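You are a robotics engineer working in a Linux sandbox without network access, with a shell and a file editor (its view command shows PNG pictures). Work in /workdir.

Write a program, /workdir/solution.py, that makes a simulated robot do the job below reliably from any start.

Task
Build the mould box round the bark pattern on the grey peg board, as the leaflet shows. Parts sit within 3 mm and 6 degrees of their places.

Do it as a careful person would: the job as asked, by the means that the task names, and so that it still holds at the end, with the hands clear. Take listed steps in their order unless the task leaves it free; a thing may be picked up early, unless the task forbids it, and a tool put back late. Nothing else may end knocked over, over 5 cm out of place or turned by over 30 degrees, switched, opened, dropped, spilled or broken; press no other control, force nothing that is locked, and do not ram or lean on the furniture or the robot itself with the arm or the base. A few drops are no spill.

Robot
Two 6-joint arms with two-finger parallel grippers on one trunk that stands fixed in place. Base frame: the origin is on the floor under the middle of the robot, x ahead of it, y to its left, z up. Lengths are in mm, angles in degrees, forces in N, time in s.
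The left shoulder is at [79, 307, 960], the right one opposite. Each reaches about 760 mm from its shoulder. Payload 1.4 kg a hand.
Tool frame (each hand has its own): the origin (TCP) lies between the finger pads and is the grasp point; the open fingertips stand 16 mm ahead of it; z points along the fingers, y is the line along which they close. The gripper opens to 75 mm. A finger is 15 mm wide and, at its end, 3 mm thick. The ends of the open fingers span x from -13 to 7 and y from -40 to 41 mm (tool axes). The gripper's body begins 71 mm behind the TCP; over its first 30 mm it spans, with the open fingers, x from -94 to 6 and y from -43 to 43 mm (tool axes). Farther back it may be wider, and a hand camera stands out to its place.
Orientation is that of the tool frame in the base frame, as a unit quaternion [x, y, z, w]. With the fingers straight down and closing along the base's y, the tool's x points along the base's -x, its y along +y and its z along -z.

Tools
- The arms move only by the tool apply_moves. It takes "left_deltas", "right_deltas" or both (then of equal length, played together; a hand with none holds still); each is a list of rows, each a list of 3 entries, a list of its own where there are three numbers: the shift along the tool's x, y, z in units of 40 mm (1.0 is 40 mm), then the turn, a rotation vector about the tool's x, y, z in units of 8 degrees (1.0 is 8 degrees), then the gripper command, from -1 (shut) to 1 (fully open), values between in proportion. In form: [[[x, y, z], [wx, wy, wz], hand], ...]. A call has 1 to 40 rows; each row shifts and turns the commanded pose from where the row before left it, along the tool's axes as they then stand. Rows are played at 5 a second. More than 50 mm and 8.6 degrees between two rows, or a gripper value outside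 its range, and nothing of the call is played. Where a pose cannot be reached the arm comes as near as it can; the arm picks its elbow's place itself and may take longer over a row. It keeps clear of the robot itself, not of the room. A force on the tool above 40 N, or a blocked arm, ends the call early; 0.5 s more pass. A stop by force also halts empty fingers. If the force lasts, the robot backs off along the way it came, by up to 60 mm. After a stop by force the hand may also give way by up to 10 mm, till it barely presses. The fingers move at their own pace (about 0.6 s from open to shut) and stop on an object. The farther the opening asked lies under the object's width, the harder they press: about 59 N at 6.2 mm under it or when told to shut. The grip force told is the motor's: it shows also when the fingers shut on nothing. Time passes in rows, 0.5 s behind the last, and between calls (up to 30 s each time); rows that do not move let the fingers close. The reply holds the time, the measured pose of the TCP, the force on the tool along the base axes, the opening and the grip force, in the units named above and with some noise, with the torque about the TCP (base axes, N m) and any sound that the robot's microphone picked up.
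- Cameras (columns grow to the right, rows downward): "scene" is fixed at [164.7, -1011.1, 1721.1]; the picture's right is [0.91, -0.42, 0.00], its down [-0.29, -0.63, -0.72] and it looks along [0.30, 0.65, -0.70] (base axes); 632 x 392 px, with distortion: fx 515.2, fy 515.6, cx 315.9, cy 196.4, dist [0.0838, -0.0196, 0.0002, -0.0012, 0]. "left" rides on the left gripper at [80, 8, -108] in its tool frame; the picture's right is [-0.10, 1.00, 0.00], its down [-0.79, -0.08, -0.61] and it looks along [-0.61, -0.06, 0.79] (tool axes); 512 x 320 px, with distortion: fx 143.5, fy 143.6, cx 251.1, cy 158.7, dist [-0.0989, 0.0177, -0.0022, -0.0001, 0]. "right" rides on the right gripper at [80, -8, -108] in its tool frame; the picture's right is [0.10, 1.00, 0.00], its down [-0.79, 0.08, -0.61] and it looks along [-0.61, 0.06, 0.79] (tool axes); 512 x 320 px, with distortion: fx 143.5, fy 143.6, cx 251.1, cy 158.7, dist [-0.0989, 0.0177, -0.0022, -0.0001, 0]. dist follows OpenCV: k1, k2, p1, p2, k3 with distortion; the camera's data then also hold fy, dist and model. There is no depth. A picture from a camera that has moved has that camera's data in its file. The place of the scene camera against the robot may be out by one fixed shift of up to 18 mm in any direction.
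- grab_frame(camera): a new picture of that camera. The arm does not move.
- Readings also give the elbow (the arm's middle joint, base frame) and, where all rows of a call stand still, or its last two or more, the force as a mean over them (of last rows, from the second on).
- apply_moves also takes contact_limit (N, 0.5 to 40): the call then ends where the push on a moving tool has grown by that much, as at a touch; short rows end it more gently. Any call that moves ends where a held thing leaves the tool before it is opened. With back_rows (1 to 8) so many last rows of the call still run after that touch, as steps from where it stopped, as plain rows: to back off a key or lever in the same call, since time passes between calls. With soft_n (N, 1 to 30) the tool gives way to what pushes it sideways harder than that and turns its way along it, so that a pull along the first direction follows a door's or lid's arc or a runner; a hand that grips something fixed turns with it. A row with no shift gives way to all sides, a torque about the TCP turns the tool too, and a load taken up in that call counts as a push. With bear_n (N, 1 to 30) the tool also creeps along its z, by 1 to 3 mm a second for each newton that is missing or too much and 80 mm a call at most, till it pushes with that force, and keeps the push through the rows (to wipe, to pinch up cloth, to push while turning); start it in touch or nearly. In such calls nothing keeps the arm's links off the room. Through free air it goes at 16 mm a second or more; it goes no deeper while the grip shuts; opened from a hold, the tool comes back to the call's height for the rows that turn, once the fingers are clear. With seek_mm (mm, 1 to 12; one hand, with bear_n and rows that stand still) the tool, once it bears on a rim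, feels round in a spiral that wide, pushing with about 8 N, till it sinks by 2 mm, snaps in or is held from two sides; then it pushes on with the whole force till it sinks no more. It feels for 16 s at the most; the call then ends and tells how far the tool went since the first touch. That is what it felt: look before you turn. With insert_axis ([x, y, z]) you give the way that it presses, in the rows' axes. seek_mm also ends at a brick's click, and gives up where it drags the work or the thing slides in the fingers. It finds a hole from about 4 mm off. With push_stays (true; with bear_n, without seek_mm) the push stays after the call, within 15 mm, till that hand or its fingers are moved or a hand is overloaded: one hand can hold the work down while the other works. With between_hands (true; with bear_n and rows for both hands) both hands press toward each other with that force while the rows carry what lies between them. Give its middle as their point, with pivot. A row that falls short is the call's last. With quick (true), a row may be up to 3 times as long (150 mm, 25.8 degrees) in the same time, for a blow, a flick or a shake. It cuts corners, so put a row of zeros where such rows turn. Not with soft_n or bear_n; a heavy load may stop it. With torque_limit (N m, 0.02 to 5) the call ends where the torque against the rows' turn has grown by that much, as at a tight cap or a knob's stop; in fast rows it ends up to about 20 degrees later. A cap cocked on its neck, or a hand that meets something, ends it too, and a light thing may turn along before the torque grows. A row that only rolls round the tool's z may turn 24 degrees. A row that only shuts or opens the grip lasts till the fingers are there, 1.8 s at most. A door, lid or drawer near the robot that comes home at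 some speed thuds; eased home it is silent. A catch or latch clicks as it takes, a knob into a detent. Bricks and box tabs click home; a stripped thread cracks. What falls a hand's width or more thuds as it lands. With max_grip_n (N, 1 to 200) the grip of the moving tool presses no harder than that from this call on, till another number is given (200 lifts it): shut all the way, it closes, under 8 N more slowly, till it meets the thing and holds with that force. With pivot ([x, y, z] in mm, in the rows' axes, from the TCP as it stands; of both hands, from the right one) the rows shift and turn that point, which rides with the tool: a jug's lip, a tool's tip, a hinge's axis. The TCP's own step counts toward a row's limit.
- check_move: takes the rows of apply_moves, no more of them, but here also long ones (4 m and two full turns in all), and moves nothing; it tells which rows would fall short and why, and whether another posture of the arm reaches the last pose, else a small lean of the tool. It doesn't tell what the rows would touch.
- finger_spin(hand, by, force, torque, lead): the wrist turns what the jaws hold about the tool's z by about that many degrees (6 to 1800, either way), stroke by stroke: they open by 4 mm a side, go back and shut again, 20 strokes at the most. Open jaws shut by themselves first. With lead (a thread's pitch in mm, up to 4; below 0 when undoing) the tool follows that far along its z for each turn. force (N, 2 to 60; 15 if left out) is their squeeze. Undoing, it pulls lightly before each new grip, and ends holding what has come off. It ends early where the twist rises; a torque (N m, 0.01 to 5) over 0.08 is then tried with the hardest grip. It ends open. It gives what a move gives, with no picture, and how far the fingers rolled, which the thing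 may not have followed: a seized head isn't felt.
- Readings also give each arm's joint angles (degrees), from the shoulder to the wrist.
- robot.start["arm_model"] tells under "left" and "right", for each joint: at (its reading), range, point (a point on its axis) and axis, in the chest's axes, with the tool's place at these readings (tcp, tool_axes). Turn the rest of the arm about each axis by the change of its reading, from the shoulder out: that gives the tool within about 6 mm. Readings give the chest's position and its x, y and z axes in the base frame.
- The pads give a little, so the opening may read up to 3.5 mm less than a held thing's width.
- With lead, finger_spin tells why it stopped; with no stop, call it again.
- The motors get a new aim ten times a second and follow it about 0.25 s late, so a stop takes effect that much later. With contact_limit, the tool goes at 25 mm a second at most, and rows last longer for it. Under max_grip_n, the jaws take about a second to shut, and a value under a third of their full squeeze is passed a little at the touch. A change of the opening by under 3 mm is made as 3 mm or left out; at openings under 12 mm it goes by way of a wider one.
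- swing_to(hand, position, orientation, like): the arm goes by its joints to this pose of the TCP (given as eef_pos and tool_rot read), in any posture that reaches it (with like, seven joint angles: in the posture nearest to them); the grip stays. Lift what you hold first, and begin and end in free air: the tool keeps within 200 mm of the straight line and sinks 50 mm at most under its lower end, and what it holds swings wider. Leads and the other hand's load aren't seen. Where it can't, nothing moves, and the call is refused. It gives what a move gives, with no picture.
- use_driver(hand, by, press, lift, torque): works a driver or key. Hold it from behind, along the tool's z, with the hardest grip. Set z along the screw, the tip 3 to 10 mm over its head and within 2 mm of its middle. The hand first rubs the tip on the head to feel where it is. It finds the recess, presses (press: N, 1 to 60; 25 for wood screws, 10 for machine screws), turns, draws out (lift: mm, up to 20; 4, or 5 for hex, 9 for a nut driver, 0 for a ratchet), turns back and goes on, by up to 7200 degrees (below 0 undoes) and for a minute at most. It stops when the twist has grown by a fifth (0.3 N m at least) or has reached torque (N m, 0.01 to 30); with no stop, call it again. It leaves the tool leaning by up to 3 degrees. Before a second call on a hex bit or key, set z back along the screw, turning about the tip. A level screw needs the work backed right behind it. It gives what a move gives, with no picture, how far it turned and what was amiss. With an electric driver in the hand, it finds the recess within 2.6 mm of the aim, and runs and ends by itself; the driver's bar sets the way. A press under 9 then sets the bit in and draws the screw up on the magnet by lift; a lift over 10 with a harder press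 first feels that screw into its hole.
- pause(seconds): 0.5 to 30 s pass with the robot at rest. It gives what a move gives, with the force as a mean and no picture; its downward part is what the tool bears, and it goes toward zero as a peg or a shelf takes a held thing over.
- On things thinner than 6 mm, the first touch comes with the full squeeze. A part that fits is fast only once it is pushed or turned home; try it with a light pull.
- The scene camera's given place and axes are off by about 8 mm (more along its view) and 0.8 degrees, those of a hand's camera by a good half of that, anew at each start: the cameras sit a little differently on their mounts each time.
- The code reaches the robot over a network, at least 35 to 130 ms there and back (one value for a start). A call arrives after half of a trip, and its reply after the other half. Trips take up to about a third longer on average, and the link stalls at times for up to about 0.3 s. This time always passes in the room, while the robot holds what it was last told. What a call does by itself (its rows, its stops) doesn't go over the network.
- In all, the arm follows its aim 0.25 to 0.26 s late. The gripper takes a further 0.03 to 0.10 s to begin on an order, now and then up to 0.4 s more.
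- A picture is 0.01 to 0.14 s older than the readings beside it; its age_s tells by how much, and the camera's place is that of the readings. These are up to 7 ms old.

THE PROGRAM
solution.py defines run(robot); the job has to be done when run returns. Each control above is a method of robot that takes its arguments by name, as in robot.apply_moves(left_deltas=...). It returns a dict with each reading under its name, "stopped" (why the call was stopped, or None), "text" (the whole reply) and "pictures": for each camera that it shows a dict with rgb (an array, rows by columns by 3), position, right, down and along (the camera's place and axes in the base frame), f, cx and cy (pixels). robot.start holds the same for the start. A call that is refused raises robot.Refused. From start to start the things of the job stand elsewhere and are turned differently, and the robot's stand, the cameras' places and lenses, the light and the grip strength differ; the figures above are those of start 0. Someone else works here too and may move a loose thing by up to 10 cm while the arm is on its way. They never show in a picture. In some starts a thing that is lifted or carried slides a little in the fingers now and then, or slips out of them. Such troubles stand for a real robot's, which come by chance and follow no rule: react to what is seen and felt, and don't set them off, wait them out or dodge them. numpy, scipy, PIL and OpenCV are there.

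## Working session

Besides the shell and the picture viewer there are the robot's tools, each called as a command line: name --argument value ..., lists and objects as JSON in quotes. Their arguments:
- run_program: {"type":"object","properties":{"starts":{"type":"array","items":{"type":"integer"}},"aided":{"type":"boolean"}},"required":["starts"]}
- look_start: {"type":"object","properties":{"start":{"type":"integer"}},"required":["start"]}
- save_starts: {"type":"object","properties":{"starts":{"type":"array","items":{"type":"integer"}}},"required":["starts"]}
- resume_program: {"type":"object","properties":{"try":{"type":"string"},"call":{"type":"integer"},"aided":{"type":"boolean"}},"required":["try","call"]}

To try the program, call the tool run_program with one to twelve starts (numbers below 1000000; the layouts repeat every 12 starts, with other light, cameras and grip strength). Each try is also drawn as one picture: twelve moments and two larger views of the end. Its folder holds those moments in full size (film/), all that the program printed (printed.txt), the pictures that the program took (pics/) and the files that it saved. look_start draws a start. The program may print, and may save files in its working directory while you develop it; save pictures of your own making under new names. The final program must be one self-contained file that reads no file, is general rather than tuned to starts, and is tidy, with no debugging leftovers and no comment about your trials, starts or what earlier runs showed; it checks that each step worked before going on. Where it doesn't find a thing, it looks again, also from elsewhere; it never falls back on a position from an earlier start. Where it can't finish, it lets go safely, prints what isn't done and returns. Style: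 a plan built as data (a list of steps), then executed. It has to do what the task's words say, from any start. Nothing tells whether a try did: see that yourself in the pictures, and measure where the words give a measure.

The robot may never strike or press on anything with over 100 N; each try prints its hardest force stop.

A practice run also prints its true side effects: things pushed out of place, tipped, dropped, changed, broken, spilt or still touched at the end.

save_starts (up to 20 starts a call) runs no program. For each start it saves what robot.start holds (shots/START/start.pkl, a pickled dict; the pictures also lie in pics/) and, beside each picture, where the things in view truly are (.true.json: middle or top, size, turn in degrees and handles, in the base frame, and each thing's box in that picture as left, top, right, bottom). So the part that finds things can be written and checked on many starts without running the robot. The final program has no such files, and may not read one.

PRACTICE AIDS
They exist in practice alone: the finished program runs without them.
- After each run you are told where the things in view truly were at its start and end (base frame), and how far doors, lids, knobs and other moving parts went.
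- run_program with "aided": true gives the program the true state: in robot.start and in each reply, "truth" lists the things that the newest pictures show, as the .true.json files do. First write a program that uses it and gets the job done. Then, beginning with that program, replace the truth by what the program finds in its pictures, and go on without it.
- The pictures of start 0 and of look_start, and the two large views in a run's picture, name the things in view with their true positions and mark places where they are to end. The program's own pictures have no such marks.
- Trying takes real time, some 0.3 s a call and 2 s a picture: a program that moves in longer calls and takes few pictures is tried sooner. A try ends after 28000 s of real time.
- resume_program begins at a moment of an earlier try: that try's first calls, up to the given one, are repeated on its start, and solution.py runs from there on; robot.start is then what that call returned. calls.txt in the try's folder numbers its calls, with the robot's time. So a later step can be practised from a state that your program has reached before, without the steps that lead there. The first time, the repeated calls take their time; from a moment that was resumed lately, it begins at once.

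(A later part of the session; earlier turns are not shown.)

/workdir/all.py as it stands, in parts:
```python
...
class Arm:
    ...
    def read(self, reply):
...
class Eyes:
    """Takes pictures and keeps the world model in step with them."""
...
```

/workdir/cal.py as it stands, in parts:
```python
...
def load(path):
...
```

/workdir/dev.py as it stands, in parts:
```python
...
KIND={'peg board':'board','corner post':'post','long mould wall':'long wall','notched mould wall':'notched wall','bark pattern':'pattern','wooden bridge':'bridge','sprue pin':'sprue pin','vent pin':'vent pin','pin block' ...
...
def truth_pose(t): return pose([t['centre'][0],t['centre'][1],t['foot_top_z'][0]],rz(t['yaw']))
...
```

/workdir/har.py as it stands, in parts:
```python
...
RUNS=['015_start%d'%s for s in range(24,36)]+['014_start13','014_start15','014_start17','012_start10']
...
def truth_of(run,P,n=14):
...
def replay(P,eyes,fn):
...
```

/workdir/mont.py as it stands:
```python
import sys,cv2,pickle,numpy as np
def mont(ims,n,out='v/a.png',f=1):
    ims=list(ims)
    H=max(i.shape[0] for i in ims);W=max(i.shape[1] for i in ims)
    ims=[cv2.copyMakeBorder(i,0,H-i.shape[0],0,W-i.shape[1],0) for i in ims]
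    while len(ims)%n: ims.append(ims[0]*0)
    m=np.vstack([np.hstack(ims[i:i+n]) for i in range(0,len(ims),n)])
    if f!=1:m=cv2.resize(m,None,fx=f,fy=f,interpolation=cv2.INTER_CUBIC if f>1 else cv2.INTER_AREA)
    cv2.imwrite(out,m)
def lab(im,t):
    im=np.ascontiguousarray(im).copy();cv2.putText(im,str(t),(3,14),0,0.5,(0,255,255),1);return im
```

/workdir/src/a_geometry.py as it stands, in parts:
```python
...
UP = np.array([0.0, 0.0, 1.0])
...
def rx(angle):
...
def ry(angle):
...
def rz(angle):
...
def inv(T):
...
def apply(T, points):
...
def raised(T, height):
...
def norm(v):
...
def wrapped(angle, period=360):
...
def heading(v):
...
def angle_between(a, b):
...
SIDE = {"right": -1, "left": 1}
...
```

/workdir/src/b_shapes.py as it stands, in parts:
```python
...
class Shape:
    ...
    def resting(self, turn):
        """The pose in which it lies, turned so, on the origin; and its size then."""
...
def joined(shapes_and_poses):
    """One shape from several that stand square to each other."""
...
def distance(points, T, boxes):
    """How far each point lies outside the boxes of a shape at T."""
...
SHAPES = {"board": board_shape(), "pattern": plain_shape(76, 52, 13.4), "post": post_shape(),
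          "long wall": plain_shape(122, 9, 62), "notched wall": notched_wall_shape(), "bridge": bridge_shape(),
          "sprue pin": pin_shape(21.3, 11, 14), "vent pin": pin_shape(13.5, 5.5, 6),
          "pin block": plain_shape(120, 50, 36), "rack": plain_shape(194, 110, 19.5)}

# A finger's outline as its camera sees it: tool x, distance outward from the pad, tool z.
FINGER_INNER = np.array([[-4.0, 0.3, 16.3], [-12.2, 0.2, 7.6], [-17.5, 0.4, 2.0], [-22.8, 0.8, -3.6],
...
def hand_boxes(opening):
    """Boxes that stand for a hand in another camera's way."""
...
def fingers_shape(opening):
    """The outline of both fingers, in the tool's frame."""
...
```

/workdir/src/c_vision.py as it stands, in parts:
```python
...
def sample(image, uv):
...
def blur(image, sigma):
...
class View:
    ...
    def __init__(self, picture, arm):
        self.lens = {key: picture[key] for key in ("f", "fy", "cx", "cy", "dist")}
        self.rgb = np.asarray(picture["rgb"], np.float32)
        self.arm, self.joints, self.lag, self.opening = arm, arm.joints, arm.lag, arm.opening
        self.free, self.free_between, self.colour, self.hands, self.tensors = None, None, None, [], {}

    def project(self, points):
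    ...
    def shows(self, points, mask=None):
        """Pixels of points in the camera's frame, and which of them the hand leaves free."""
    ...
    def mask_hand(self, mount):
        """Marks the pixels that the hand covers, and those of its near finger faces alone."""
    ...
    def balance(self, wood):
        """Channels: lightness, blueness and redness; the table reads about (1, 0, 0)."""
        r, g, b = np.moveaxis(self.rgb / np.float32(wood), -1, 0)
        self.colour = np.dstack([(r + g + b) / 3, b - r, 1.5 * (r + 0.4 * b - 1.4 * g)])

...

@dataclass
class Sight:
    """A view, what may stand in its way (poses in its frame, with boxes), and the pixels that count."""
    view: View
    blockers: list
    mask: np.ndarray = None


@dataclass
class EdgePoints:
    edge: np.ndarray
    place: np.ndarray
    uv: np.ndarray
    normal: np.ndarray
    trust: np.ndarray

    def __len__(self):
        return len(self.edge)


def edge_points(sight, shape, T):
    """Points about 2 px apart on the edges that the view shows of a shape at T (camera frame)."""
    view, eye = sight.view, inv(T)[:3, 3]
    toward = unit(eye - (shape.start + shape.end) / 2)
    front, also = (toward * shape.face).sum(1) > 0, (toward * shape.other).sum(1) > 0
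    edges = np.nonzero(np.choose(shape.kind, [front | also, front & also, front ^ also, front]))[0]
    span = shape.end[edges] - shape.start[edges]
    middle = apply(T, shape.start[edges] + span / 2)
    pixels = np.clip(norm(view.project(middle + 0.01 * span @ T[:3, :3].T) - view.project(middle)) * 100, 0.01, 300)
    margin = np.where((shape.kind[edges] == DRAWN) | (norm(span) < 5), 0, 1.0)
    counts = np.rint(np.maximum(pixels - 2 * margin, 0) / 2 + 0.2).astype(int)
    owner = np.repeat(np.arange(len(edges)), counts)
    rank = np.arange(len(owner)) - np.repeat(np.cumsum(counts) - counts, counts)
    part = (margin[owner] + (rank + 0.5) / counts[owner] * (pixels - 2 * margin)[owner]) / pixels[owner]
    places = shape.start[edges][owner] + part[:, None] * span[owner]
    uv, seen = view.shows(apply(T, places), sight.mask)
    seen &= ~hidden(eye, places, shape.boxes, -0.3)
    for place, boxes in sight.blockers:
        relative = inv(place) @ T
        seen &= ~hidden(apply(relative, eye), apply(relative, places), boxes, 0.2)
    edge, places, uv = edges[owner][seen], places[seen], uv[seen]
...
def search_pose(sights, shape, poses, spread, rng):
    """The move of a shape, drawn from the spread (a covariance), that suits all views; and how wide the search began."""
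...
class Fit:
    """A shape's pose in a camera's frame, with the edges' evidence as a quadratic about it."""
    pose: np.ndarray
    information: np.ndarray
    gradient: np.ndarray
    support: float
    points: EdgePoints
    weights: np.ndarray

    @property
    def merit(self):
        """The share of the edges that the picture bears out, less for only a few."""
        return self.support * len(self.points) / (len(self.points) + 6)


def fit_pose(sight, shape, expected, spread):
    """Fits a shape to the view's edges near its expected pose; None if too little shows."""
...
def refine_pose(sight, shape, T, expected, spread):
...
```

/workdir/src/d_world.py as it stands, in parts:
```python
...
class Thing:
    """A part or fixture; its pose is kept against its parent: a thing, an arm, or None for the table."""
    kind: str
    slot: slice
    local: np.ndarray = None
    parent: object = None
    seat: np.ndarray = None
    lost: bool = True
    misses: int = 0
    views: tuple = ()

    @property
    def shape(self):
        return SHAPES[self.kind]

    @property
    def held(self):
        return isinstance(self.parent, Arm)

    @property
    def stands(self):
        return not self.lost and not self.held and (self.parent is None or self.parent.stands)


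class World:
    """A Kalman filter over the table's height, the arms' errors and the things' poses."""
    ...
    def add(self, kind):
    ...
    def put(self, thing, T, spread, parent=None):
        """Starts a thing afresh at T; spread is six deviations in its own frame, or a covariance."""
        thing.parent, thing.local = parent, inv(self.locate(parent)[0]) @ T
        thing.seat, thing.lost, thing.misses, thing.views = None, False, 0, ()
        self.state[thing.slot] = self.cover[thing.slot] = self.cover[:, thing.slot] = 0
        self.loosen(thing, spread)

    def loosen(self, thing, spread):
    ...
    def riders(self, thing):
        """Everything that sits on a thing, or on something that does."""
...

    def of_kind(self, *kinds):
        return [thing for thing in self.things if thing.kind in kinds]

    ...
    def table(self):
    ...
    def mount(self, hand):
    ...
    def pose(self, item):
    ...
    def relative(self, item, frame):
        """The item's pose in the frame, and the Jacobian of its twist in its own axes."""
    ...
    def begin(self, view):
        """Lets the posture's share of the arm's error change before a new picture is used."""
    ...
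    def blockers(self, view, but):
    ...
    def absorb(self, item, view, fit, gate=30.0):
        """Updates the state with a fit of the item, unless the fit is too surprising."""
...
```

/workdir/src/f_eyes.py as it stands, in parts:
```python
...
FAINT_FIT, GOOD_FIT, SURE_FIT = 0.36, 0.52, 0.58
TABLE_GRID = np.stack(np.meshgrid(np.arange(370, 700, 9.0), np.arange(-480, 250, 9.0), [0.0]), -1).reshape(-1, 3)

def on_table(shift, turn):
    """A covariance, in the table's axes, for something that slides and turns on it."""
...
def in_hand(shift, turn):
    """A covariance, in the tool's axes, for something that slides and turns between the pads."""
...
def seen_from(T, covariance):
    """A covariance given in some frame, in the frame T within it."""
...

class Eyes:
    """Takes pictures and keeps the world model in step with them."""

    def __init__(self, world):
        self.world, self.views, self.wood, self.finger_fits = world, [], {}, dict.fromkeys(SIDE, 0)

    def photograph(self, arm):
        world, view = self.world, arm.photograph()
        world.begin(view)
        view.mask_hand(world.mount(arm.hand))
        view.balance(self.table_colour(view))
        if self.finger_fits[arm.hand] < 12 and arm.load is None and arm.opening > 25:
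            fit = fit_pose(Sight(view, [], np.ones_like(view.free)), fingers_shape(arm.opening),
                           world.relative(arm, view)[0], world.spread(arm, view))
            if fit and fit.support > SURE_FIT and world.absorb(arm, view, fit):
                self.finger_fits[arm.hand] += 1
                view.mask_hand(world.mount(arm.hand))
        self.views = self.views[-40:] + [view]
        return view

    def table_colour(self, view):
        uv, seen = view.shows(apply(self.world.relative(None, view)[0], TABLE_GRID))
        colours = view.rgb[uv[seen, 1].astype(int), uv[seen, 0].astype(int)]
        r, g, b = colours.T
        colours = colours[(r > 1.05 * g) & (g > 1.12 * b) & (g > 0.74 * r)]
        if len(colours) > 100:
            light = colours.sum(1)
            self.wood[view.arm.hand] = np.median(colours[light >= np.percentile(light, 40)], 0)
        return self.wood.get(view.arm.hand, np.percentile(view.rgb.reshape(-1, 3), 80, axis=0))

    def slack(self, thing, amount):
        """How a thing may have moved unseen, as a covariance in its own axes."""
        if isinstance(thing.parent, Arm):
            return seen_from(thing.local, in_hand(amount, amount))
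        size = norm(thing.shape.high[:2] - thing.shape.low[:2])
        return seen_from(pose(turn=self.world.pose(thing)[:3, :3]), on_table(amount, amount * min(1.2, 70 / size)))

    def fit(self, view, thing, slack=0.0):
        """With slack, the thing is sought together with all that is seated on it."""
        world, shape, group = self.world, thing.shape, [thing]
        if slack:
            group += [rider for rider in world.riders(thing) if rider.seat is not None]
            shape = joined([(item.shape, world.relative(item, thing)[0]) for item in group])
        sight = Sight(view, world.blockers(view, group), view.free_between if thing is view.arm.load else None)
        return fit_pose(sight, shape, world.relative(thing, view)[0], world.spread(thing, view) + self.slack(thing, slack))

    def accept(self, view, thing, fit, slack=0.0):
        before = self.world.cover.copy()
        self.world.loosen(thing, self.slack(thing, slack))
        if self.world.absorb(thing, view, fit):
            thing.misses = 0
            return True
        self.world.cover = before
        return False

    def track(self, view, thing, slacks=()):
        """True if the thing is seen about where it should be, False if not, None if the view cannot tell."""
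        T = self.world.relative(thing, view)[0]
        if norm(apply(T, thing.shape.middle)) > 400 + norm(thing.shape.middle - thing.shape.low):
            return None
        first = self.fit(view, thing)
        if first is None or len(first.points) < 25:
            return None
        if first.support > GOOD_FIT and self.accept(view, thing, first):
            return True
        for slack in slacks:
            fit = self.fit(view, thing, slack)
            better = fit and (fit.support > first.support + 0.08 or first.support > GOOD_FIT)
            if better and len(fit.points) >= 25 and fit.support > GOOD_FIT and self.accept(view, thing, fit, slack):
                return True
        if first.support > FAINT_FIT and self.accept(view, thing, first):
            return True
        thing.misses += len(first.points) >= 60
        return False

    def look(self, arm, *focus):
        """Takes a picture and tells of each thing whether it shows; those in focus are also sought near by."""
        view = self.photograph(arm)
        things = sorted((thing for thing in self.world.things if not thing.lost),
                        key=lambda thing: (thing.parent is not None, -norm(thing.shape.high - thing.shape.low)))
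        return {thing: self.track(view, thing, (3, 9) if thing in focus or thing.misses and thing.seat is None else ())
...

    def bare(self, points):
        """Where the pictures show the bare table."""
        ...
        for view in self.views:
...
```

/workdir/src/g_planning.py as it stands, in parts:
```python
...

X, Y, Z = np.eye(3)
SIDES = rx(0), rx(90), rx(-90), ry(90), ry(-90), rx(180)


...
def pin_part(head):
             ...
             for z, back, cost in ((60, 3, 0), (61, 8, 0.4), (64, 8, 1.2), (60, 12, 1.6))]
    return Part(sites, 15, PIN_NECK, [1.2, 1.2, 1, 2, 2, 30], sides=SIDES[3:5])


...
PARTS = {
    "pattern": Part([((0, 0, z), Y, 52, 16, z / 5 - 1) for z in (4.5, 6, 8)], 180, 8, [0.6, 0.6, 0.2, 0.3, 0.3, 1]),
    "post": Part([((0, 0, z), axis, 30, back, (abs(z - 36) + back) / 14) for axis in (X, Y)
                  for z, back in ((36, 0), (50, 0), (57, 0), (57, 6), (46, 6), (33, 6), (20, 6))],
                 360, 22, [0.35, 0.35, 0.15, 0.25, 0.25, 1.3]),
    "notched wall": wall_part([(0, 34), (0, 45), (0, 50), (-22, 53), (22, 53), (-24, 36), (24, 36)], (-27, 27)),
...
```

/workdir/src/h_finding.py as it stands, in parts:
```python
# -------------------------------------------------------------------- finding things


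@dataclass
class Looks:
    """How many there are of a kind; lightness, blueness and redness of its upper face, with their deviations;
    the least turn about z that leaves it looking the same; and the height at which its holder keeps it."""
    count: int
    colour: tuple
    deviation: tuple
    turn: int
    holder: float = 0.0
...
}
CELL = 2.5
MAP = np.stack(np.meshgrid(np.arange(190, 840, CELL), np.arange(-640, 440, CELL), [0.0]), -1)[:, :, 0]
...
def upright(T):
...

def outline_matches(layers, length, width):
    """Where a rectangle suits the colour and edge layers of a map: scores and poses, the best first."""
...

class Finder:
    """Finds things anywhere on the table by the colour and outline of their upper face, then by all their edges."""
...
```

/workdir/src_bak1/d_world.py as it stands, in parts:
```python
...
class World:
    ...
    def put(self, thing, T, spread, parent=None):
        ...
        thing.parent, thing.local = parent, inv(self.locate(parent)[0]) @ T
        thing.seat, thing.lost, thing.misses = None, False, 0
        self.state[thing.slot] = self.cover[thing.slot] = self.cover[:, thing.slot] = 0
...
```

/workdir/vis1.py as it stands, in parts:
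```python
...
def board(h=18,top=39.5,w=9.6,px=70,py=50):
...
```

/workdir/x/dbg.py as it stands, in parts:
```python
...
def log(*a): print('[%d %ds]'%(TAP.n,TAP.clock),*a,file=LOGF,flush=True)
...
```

```bash
cd /workdir && cp -r src src_bak2 && python3 - <<'EOF'
import re
def sub(path,a,b,n=1):
    s=open(path).read();assert s.count(a)>=1,(path,a);open(path,'w').write(s.replace(a,b) if n==0 else s.replace(a,b,n))
# shapes: sides, looks, rests, twins
sub('src/g_planning.py','X, Y, Z = np.eye(3)\nSIDES = rx(0), rx(90), rx(-90), ry(90), ry(-90), rx(180)\n','X, Y, Z = np.eye(3)\n')
s=open('src/h_finding.py').read()
looks=s[s.index('@dataclass\nclass Looks'):s.index('CELL = 2.5')]
sub('src/b_shapes.py','''# A finger's outline''','''SIDES = rx(0), rx(90), ry(90), ry(-90), rx(-90), rx(180)


@dataclass
class Looks:
    """How many there are of a kind; lightness, blueness and redness of its upper face, with their deviations;
    the least turn about z that leaves it looking the same; the sides it may lie on; its height in its holder."""
    count: int
    colour: tuple
    deviation: tuple
    turn: int
    sides: tuple = SIDES[:1]
    holder: float = 0.0

    def match(self, colour):
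        light = np.maximum(colour[..., 0], 0.05)
        off = np.stack([np.log(light / self.colour[0]), colour[..., 1] / light - self.colour[1],
                        colour[..., 2] / light - self.colour[2]], -1) / self.deviation
        return 1 / (1 + (norm(off) / 2) ** 4)


LOOKS = {
    "board": Looks(1, (0.62, 0.48, 0), (0.2, 0.07, 0.05), 180),
    "long wall": Looks(2, (1.42, 0.35, 0), (0.17, 0.07, 0.05), 180, SIDES[:3], 6),
    "notched wall": Looks(2, (1.42, 0.35, 0), (0.17, 0.07, 0.05), 180, SIDES, 6),
    "rack": Looks(1, (0.48, -0.3, 0.17), (0.3, 0.1, 0.05), 180),
    "pattern": Looks(1, (0.63, 0.02, 0.25), (0.25, 0.08, 0.06), 180),
    "pin block": Looks(1, (0.71, -0.36, 0.18), (0.17, 0.08, 0.04), 180),
    "bridge": Looks(1, (1.02, -0.25, 0.09), (0.15, 0.07, 0.04), 360, SIDES[:2] + SIDES[4:]),
    "post": Looks(4, (0.85, 0.35, 0), (0.55, 0.09, 0.05), 360, SIDES),
    "sprue pin": Looks(1, (0.6, -0.85, 1.4), (0.4, 0.3, 0.4), 15, SIDES),
    "vent pin": Looks(1, (0.95, -0.68, -0.25), (0.35, 0.2, 0.09), 15, SIDES, 5),
}


@cache
def rests(kind):
    """A kind's poses on each of its sides, centred over the origin, grouped by the size they then have."""
    sizes, known = {}, set()
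    for side, quarter in product(LOOKS[kind].sides, (0, 90, 180, 270)):
        T, size = SHAPES[kind].resting(rz(quarter) @ side)
        look = min(tuple(np.rint(9 * T[:3, :3] @ rz(angle)).ravel()) for angle in range(0, 360, LOOKS[kind].turn))
        if size[0] >= size[1] and look not in known:
            known.add(look)
            sizes.setdefault(tuple(size), []).append(T)
    return list(sizes.items())


@cache
def twins(kind):
    """The poses, in a kind's own frame, in which it fills the same room but looks different; its own comes first."""
    poses = rests(kind)[0][1]
    return [inv(poses[0]) @ T for T in poses]


# A finger's outline''')
sub('src/g_planning.py','sides=SIDES[3:5]','sides=SIDES[2:4]')
# world
sub('src/d_world.py','''    lost: bool = True
    misses: int = 0
    views: tuple = ()
''','''    lost: bool = True
    misses: int = 0
    votes: np.ndarray = None
''')
sub('src/d_world.py','''    """A part or fixture; its pose is kept against its parent: a thing, an arm, or None for the table."""''',
'''    """A part or fixture; its pose is kept against its parent: a thing, an arm, or None for the table.

    seat: the pose that it is known to sit in.  misses: the last views in a row that failed to show it.
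    votes: the evidence for each of its twins; None until it is first found.
    """''')
sub('src/d_world.py','thing.seat, thing.lost, thing.misses, thing.views = None, False, 0, ()','thing.seat, thing.lost, thing.misses = None, False, 0')
sub('src/d_world.py','''    @property
    def stands(self):''','''    @property
    def edge_on(self):
        """Whether it is held by its faces, so that the hand's own camera cannot see it slide."""
        return self.held and "wall" in self.kind and self.parent.opening < 20

    @property
    def stands(self):''')
sub('src/d_world.py','''    def of_kind(self''','''    def assembly(self, thing):
        """A thing with all that is seated on it, and their joint shape."""
        group = [thing] + [rider for rider in self.riders(thing) if rider.seat is not None]
        return group, joined([(item.shape, self.relative(item, thing)[0]) for item in group]) if group[1:] else thing.shape

    def of_kind(self''')
sub('src/c_vision.py','self.rgb = np.asarray(picture["rgb"], np.float32)','self.rgb = np.asarray(picture["rgb"])')
sub('src/c_vision.py','np.moveaxis(self.rgb / np.float32(wood), -1, 0)','np.moveaxis(self.rgb.astype(np.float32) / np.float32(wood), -1, 0)')
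s=open('src/f_eyes.py').read()
head=s[:s.index('class Eyes:')];bare=s[s.index('    def bare(self'):]
open('src/f_eyes.py','w').write(head+'''class Eyes:
    """Takes pictures and keeps the world model in step with them."""

    def __init__(self, world, arms):
        self.world, self.arms = world, arms
        self.views, self.wood, self.finger_fits = [], {}, dict.fromkeys(SIDE, 0)

    def photograph(self, arm):
        world, view = self.world, arm.photograph()
        world.begin(view)
        view.mask_hand(world.mount(arm.hand))
        view.balance(self.table_colour(view))
        view.hands = [(world.relative(other, view)[0], hand_boxes(other.opening)) for other in self.arms if other is not arm]
        if self.finger_fits[arm.hand] < 12 and arm.load is None and arm.opening > 25:
            fit = fit_pose(Sight(view, [], np.ones_like(view.free)), fingers_shape(arm.opening),
                           world.relative(arm, view)[0], world.spread(arm, view))
            if fit and fit.support > SURE_FIT and world.absorb(arm, view, fit):
                self.finger_fits[arm.hand] += 1
                view.mask_hand(world.mount(arm.hand))
        for older in self.views:
            older.tensors.clear()
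        self.views = self.views[:14] + self.views[14:][-30:] + [view]
        return view

    def table_colour(self, view):
        uv, seen = view.shows(apply(self.world.relative(None, view)[0], TABLE_GRID))
        colours = view.rgb[uv[seen, 1].astype(int), uv[seen, 0].astype(int)].astype(float)
        r, g, b = colours.T
        colours = colours[(r > 1.05 * g) & (g > 1.12 * b) & (g > 0.74 * r)]
        if len(colours) > 100:
            light = colours.sum(1)
            self.wood[view.arm.hand] = np.median(colours[light >= np.percentile(light, 40)], 0)
        return self.wood.get(view.arm.hand, np.percentile(view.rgb.reshape(-1, 3), 80, axis=0))

    def slack(self, thing, amount):
        """How a thing may have moved unseen, as a covariance in its own axes."""
        if thing.held:
            return seen_from(thing.local, in_hand(amount, min(amount, 12)))
        size = norm(thing.shape.high[:2] - thing.shape.low[:2])
        return seen_from(pose(turn=self.world.pose(thing)[:3, :3]), on_table(amount, min(amount, 12) * min(1.2, 70 / size)))

    def sight(self, view, group):
        return Sight(view, self.world.blockers(view, group), view.free_between if view.arm.load in group else None)

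    def fit(self, view, thing, slack=0.0):
        """With slack, the thing is sought together with all that is seated on it."""
        world = self.world
        group, shape = world.assembly(thing) if slack else ([thing], thing.shape)
        return fit_pose(self.sight(view, group), shape, world.relative(thing, view)[0],
                        world.spread(thing, view) + self.slack(thing, slack))

    def accept(self, view, thing, fit, slack=0.0):
        before = self.world.cover.copy()
        self.world.loosen(thing, self.slack(thing, slack))
        if not self.world.absorb(thing, view, fit):
            self.world.cover = before
            return False
        thing.misses = 0
        if thing.seat is None and len(twins(thing.kind)) > 1:
            self.vote(view, thing, fit)
        return True

    def vote(self, view, thing, fit):
        """Weighs a thing against its twins, and takes it for one of them once the views clearly say so."""
        world, sight, poses = self.world, self.sight(view, [thing]), twins(thing.kind)
        fits = [refine_pose(sight, thing.shape, fit.pose @ twin, fit.pose @ twin, TWIN_SPREAD) for twin in poses]
        if all(fits):
            lead = np.array([other.support - fits[0].support for other in fits])
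            thing.votes = np.maximum(thing.votes + lead * len(fit.points) ** 0.5, -4)
        if thing.votes.max() > 1:
            twin = poses[thing.votes.argmax()]
            spread = seen_from(twin, world.spread(thing, thing.parent) + self.slack(thing, 1))
            world.put(thing, world.pose(thing) @ twin, spread, thing.parent)
            thing.votes = np.zeros(len(poses))

    def track(self, view, thing, slacks=()):
        """True if the thing is seen about where it should be, False if not, None if the view cannot tell."""
        if norm(apply(self.world.relative(thing, view)[0], thing.shape.middle)) > 400 + norm(thing.shape.middle - thing.shape.low):
            return None
        first = self.fit(view, thing)
        if first is None or len(first.points) < 25:
            return None
        if thing.edge_on and thing is view.arm.load:
            if first.support > GOOD_FIT:
                self.accept(view, thing, first)
            return None
        if not thing.held and first.support > GOOD_FIT and self.accept(view, thing, first):
            return True
        options = [(first.merit + 0.07, first, 0)]
        for slack in slacks:
            fit = self.fit(view, thing, slack)
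            if fit and len(fit.points) >= 25 and fit.support > GOOD_FIT:
                options.append((fit.merit - slack / 400, fit, slack))
        for _, fit, slack in sorted(options, key=lambda option: -option[0]):
            if fit.support > FAINT_FIT and self.accept(view, thing, fit, slack):
                return True
        thing.misses += len(first.points) >= 60
        return False

    def look(self, arm, *focus):
        """Takes a picture and tells of each thing whether it shows; those in focus are also sought near by."""
        view, seen = self.photograph(arm), {}
        for thing in sorted(self.world.things, key=lambda thing: (thing.parent is not None, -norm(thing.shape.high - thing.shape.low))):
            if thing.stands or thing.held:
                sought = thing in focus or thing.misses and thing.seat is None
                seen[thing] = self.track(view, thing, (3, 9, 20) if sought else ())
                thing.lost = thing.misses >= 3 and thing.seat is None and not thing.held
        return seen

'''+bare)
sub('src/f_eyes.py','TABLE_GRID =','TWIN_SPREAD = np.diag(np.square([0.2, 0.2, 0.2, 0.2, 0.2, 0.2]))\nTABLE_GRID =')
s=open('src/h_finding.py').read()
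om=s[s.index('def outline_matches'):s.index('class Finder')]
open('src/h_finding.py','w').write('''# -------------------------------------------------------------------- finding things

CELL = 2.5
MAP = np.stack(np.meshgrid(np.arange(190, 840, CELL), np.arange(-640, 440, CELL), [0.0]), -1)[:, :, 0]
FIRST_SPREAD = np.diag(np.square([8, 8, 10, 3, 3, 3]))
SEARCH_SPREAD = np.diag(np.square([3, 3, 1.5, 0.5, 0.5, 4]))
FALLEN_SPREAD = np.diag(np.square([5, 5, 4, 6, 6, 6]))
VIEW_SPREAD = np.diag(np.square([0.8, 0.8, 0.8, 0.5, 0.5, 0.5]))


'''+om+'''@dataclass
class Candidate:
    """A pose for a lost thing: how well its outline and its edges suit the views, and how sure its height is."""
    score: float
    merit: float
    pose: np.ndarray
    spread: np.ndarray

    @property
    def rank(self):
        return min(self.score, 1.2) + 2 * self.merit


class Finder:
    """Finds things anywhere on the table by the colour and outline of their upper face, then by all their edges."""

    def __init__(self, eyes):
        self.eyes, self.world = eyes, eyes.world

    def closeness(self, view, points, mask=None):
        """The pixels of points in a view, and how much the view is worth for them."""
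        camera = self.world.pose(view)
        local = apply(inv(camera), points)
        uv, seen = view.shows(local, mask)
        away = norm(local)
        steep = np.clip((camera[2, 3] - points[..., 2]) / away - 0.3, 0, 1)
        return uv, seen * steep * (250 / away) ** 2

    def unhidden(self, view, height):
        """The pixels in which no known thing hides a level plane."""
        mask, camera = view.free.astype(np.uint8), self.world.pose(view)
        for place, boxes in self.world.blockers(view, []):
            for limits in boxes:
                corners = apply(camera @ place, list(product(*limits.T)))
                local = apply(inv(camera), np.maximum(corners, [-np.inf, -np.inf, height]))
                if corners[:, 2].max() > height - 3 and local[:, 2].min() > 20:
                    cv2.fillConvexPoly(mask, cv2.convexHull(np.rint(view.project(local)).astype(np.int32)), 0)
        return mask > 0

    def overhead(self, views, kind, height):
        """The views laid onto a level plane: how the colour matches, and the edges' doubled directions."""
        layers, total = 0, 0.08
        for view in views:
            uv, worth = self.closeness(view, MAP + height * UP, self.unhidden(view, height))
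            colour = sample(view.colour, uv)
            down, across = np.gradient(blur(colour, 0.7), axis=(0, 1))
            size = np.sqrt((across ** 2 + down ** 2).sum(-1))
            edge = ((across + 1j * down) ** 2).sum(-1) / (size * (size + 0.05) + 1e-9)
            layers, total = layers + worth * np.array([LOOKS[kind].match(colour), edge.real, edge.imag]), total + worth
        return (layers / total).astype(np.float32)

    def calibrate(self, views, board):
        """Finds the board in each of an arm's views alone, however wrong the arm's model still is, and learns from it."""
        world, (length, width, height) = self.world, rests("board")[0][0]
        matches = [(score, view, inv(world.pose(view)) @ raised(T, world.table)) for view in views
                   for score, T in outline_matches(self.overhead([view], "board", world.table + height + 25 * 0), length, width)[:1]]
        locked = False
        for score, view, guess in sorted(matches, key=lambda match: -match[0]):
            if (world.relative(board, view)[0].T @ guess)[0, 0] < 0:
                guess = guess @ pose(turn=rz(180))
            fit = score > 0.85 and fit_pose(Sight(view, []), board.shape, guess, FIRST_SPREAD)
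            if fit and fit.support > SURE_FIT:
                world.begin(view)
                if (board.lost or not world.absorb(board, view, fit)) and not locked:
                    T = world.pose(view) @ fit.pose
                    world.put(board, pose([*T[:2, 3], world.table], rz(heading(T[:3, 0]))), on_table(60, 20))
                    board.lost = not world.absorb(board, view, fit)
                locked = not board.lost
        return locked
''')
EOF
grep -n "surprise" src/*.py
```

```text
src/d_world.py:207:        self.surprise = innovation @ weight @ innovation
src/d_world.py:208:        if self.surprise > gate:
```

```bash
cd /workdir && python3 - <<'EOF'
def sub(path,a,b,n=1):
    s=open(path).read();assert s.count(a)>=1,(path,a);open(path,'w').write(s.replace(a,b) if n==0 else s.replace(a,b,n))
p='src/h_finding.py'
sub(p,'self.overhead([view], "board", world.table + height + 25 * 0)','self.overhead([view], board, world.table + height)')
sub(p,'def unhidden(self, view, height):','def unhidden(self, view, thing, height):')
sub(p,'"""The pixels in which no known thing hides a level plane."""','"""The pixels in which no other known thing hides a level plane."""')
sub(p,'self.world.blockers(view, []):','self.world.blockers(view, [thing]):')
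sub(p,'def overhead(self, views, kind, height):','def overhead(self, views, thing, height):')
sub(p,'self.unhidden(view, height))','self.unhidden(view, thing, height))')
sub(p,'LOOKS[kind].match(colour), edge.real','LOOKS[thing.kind].match(colour), edge.real')
sub(p,'rests("board")[0][0]','rests(board.kind)[0][0]')
sub(p,'''    """A pose for a lost thing: how well its outline and its edges suit the views, and how sure its height is."""
    score: float
    merit: float
    pose: np.ndarray
    spread: np.ndarray
''','''    """A pose for a lost thing, and how well its outline and its edges suit the views."""
    score: float
    merit: float
    pose: np.ndarray
''')
sub('src/d_world.py','''        self.surprise = innovation @ weight @ innovation
        if self.surprise > gate:''','''        if innovation @ weight @ innovation > gate:''')
open(p,'a').write('''
    def try_poses(self, views, thing, poses, spread):
        """Fits a thing about poses that fill the same room, in the best views; gives the best merit and its pose."""
        world, (group, shape) = self.world, self.world.assembly(thing)
        worth = [self.closeness(view, apply(poses[0], shape.corners))[1].mean() for view in views]
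        views = [views[k] for k in np.argsort(worth)[:-5:-1] if worth[k] > 0.02]
        sights = [Sight(view, world.blockers(view, group)) for view in views]
        frames = [inv(world.pose(view)) for view in views]

        def rated(T):
            fits = [refine_pose(sight, shape, frame @ T, frame @ T, VIEW_SPREAD) for sight, frame in zip(sights, frames)]
            counts = np.sqrt([len(fit.points) for fit in fits if fit])
            return counts @ [fit.support for fit in fits if fit] / (counts.sum() + 2) + 0.015 * upright(T), T

        def searched(T, scale):
            within = scale ** 2 * seen_from(pose(-T[:3, :3] @ shape.middle, T[:3, :3]), spread)
            return T @ search_pose(sights, shape, [frame @ T for frame in frames], within, np.random.default_rng(0))[0]

        move = searched(poses[0], 1) @ inv(poses[0])
        first = sorted((rated(move @ T) for T in poses), key=lambda item: -item[0])[:4]
        return max((rated(searched(T, 0.4)) for _, T in first), key=lambda item: item[0])

    def taken(self, thing, T):
        """Whether another thing is known to be where this one would be."""
        core = apply(T, (thing.shape.skin + thing.shape.middle) / 2)
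        return any(np.mean(distance(core, self.world.pose(other), other.shape.boxes) < 2) > 0.35
                   for other in self.world.things if other.stands)

    def candidates(self, views, thing, size, poses, lift, spread, most):
        """Fits a thing wherever its upper face seems to show, when it rests in one of the poses on a level plane."""
        floor, former, found = self.world.table + lift, self.world.pose(thing), []
        for score, T in outline_matches(self.overhead(views, thing, floor + size[2]), *size[:2]):
            T = raised(T, floor) @ pose(turn=rz(180 * (T[:3, 0] @ former[:3, 0] < 0)))
            if score > 0.5 and len(found) < most and not self.taken(thing, T @ poses[0]):
                found.append(Candidate(score, *self.try_poses(views, thing, T @ poses, spread)))
        return found

    def find(self, views, kind, hints=(), fallen=False):
        """Places the lost things of a kind that the views show: at a hint, as they usually stand, or else fallen."""
        lost = [thing for thing in self.world.of_kind(kind) if thing.lost]
        if not lost:
            return
        thing, (size, poses), most = lost[0], rests(kind)[0], len(lost) + 3
        found = [Candidate(0.9, *self.try_poses(views, thing, T @ twins(kind), SEARCH_SPREAD))
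                 for T in hints if not self.taken(thing, T)]
        found += self.candidates(views, thing, size, list(filter(upright, poses)), LOOKS[kind].holder, SEARCH_SPREAD, most)
        if fallen and kind in PARTS and sum(candidate.merit > 0.66 for candidate in found) < len(lost):
            for (size, poses), lift in product(rests(kind), (0, 20)):
                found += self.candidates(views, thing, size, poses, lift, FALLEN_SPREAD, most - 1)
        for candidate in sorted(found, key=lambda candidate: -candidate.rank):
            if lost and candidate.merit > 0.38 and candidate.rank > 1.65 and not self.taken(thing, candidate.pose):
                self.adopt(views, lost.pop(0), candidate.pose)

    def adopt(self, views, thing, T):
        """Puts a thing at a pose, level and on the table if it nearly is, and refines that in all the views."""
        world, shape = self.world, thing.shape
        if "pin" in thing.kind and thing.kind in PARTS:
            T = T @ pose(turn=rz(heading(T[2, :3])))
        side, spread = max(SIDES, key=lambda side: side[2] @ T[2, :3]), [2, 2, 3, 3, 3, 3]
        if angle_between(side[2], T[2, :3]) < 4:
            rest = shape.resting(side)[0]
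            foot = T @ inv(rest)
            lift = foot[2, 3] - world.table
            on_top = lift > 4 + 4 * (thing.kind not in PARTS) or upright(T) and LOOKS[thing.kind].holder
            T = pose(foot[:3, 3] - lift * UP * (not on_top), rz(heading(foot[:3, 0]))) @ rest
            spread = [2, 2, 3, 1, 1, 2] if on_top else [2, 2, 0.4, 0.3, 0.3, 2]
        world.put(thing, T, seen_from(pose(-T[:3, :3] @ shape.middle, T[:3, :3]), np.diag(np.square(spread))))
        thing.votes = np.zeros(len(twins(thing.kind)))
        self.refine(views, thing)

    def refine(self, views, thing):
        for view in views:
            self.world.begin(view)
            self.eyes.track(view, thing)
        thing.misses = 0
''')
EOF
cat > det3.py <<'EOF'
from har import *
for run in [RUNS[int(a)] for a in sys.argv[1:]]:
    P=load(run)[:14];w=World();ey=Eyes(w,[]);F=Finder(ey);TR=truth_of(run,P);t0=time.time()
    for k,L in LOOKS.items():
        for _ in range(L.count): w.add(k)
    B=w.things[0];replay(P,ey,ey.photograph)
    ok=[F.calibrate([v for v in ey.views if v.arm.hand==h],B) for h in SIDE];F.refine(ey.views,B);o=[]
    for k in LOOKS: F.find(ey.views,k)
    E=[]
    for t in w.things:
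        if t.lost: o.append('MISSING '+t.kind);continue
        T=w.pose(t);c=[x for x in TR if KIND[x['name']]==t.kind]
        if not c: continue
        c=min(c,key=lambda x:norm(T[:2,3]-x['centre'][:2]));e=np.r_[T[:3,3]-truth_pose(c)[:3,3]-[0,0,w.table-740],wrapped(heading(T[:3,0])-c['yaw'],LOOKS[t.kind].turn),angle_between(T[:3,2],UP)]
        E.append(e)
        if norm(e[:2])>14 or abs(e[2])>3 or abs(e[3])>8 or e[4]>3: o.append('WRONG %s %s %s'%(t.kind,T[:3,3],e))
    print(run[9:],ok,'%.0fs'%(time.time()-t0),o,'votes',np.array([t.votes[1:].max() for t in w.things if t.votes is not None and len(t.votes)>1]).round(1),flush=True)
EOF
export OMP_NUM_THREADS=1 OPENBLAS_NUM_THREADS=1; python3 -c "
from dev import *
for k in LOOKS: print(k,[(tuple(map(float,s)),len(p)) for s,p in rests(k)],len(twins(k)))"; (python3 det3.py 0 1 2 3 4 5 6 7 > /tmp/a.txt 2>&1 &  python3 det3.py 8 9 10 11 12 13 14 15 >/tmp/b.txt 2>&1; wait); cat /tmp/a.txt /tmp/b.txt
```

```text
board [((210.0, 170.0, 22.0), 1)] 1
long wall [((122.0, 9.0, 62.0), 1), ((122.0, 62.0, 9.0), 2), ((62.0, 9.0, 122.0), 2)] 1
notched wall [((82.0, 9.0, 62.0), 2), ((82.0, 62.0, 9.0), 2), ((62.0, 9.0, 82.0), 2)] 2
rack [((194.0, 110.0, 19.5), 1)] 1
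pattern [((76.0, 52.0, 13.4), 1)] 1
pin block [((120.0, 50.0, 36.0), 1)] 1
bridge [((164.0, 24.0, 20.0), 4), ((164.0, 20.0, 24.0), 4)] 4
post [((30.0, 30.0, 66.0), 8), ((66.0, 30.0, 30.0), 8)] 8
sprue pin [((18.1, 18.1, 68.0), 2), ((68.0, 18.1, 18.1), 2)] 2
vent pin [((11.5, 11.5, 68.0), 2), ((68.0, 11.5, 11.5), 2)] 2
24 [True, True] 30s [] votes [-3.8 -3.8 -4.  -2.8 -4.  -0.4 -1.6 -4.  -4. ]
25 [True, True] 30s [] votes [-4.  -3.7 -4.  -4.  -4.  -4.  -4.  -4.  -4. ]
26 [True, True] 28s ['WRONG long wall [629.32 363.22 747.15] [ 1.32  0.22  3.27 -0.81  0.38]', 'WRONG notched wall [610.61 319.94 747.89] [ 3.61  2.94  4.01 -0.29  1.18]'] votes [-1.9 -4.  -4.  -4.  -2.8 -4.  -4.  -4.  -4. ]
27 [True, True] 28s [] votes [-1.4 -4.  -4.  -4.  -4.  -4.  -4.  -4.  -4. ]
28 [True, True] 26s [] votes [-2.9 -3.9 -4.  -4.  -4.  -4.  -1.1 -4.  -4. ]
29 [True, True] 27s [] votes [-4.  -4.  -4.  -3.2 -3.7 -4.  -4.  -4.  -4. ]
30 [True, True] 26s [] votes [-4.  -2.6 -4.  -4.  -4.  -4.  -3.2 -4.  -4. ]
31 [True, True] 27s ['WRONG post [636.78 -78.31 736.63] [  0.78  -0.31   0.19 -13.03   0.26]'] votes [-2.2 -4.  -4.  -4.  -4.  -4.  -4.  -4.  -4. ]
32 [True, True] 32s [] votes [-3.9 -4.  -4.  -4.  -4.  -4.  -1.9 -4.  -4. ]
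33 [True, True] 30s [] votes [-4.  -3.3 -4.  -4.  -0.6 -2.6 -4.  -4.  -4. ]
34 [True, True] 30s [] votes [-4.  -4.  -4.  -3.4 -2.3 -3.8 -4.  -4.  -4. ]
35 [True, True] 28s [] votes [-3.4 -4.  -4.  -4.  -4.  -3.9 -1.3 -4.  -4. ]
13 [True, True] 27s ['WRONG long wall [554.56 105.78 746.81] [ 0.56  0.78  3.56 -0.01  0.56]'] votes [-4.  -4.  -3.4 -4.  -3.4 -4.  -4.  -3.3 -2.2]
15 [True, True] 27s [] votes [-3.9 -4.  -4.  -4.  -4.  -4.  -4.  -4.  -4. ]
17 [True, True] 27s [] votes [-3.7 -4.  -4.  -3.9 -4.  -4.  -4.  -4.  -4. ]
10 [True, True] 26s [] votes [-4.  -4.  -3.7 -4.  -1.8 -4.  -3.9 -4.  -4. ]
```

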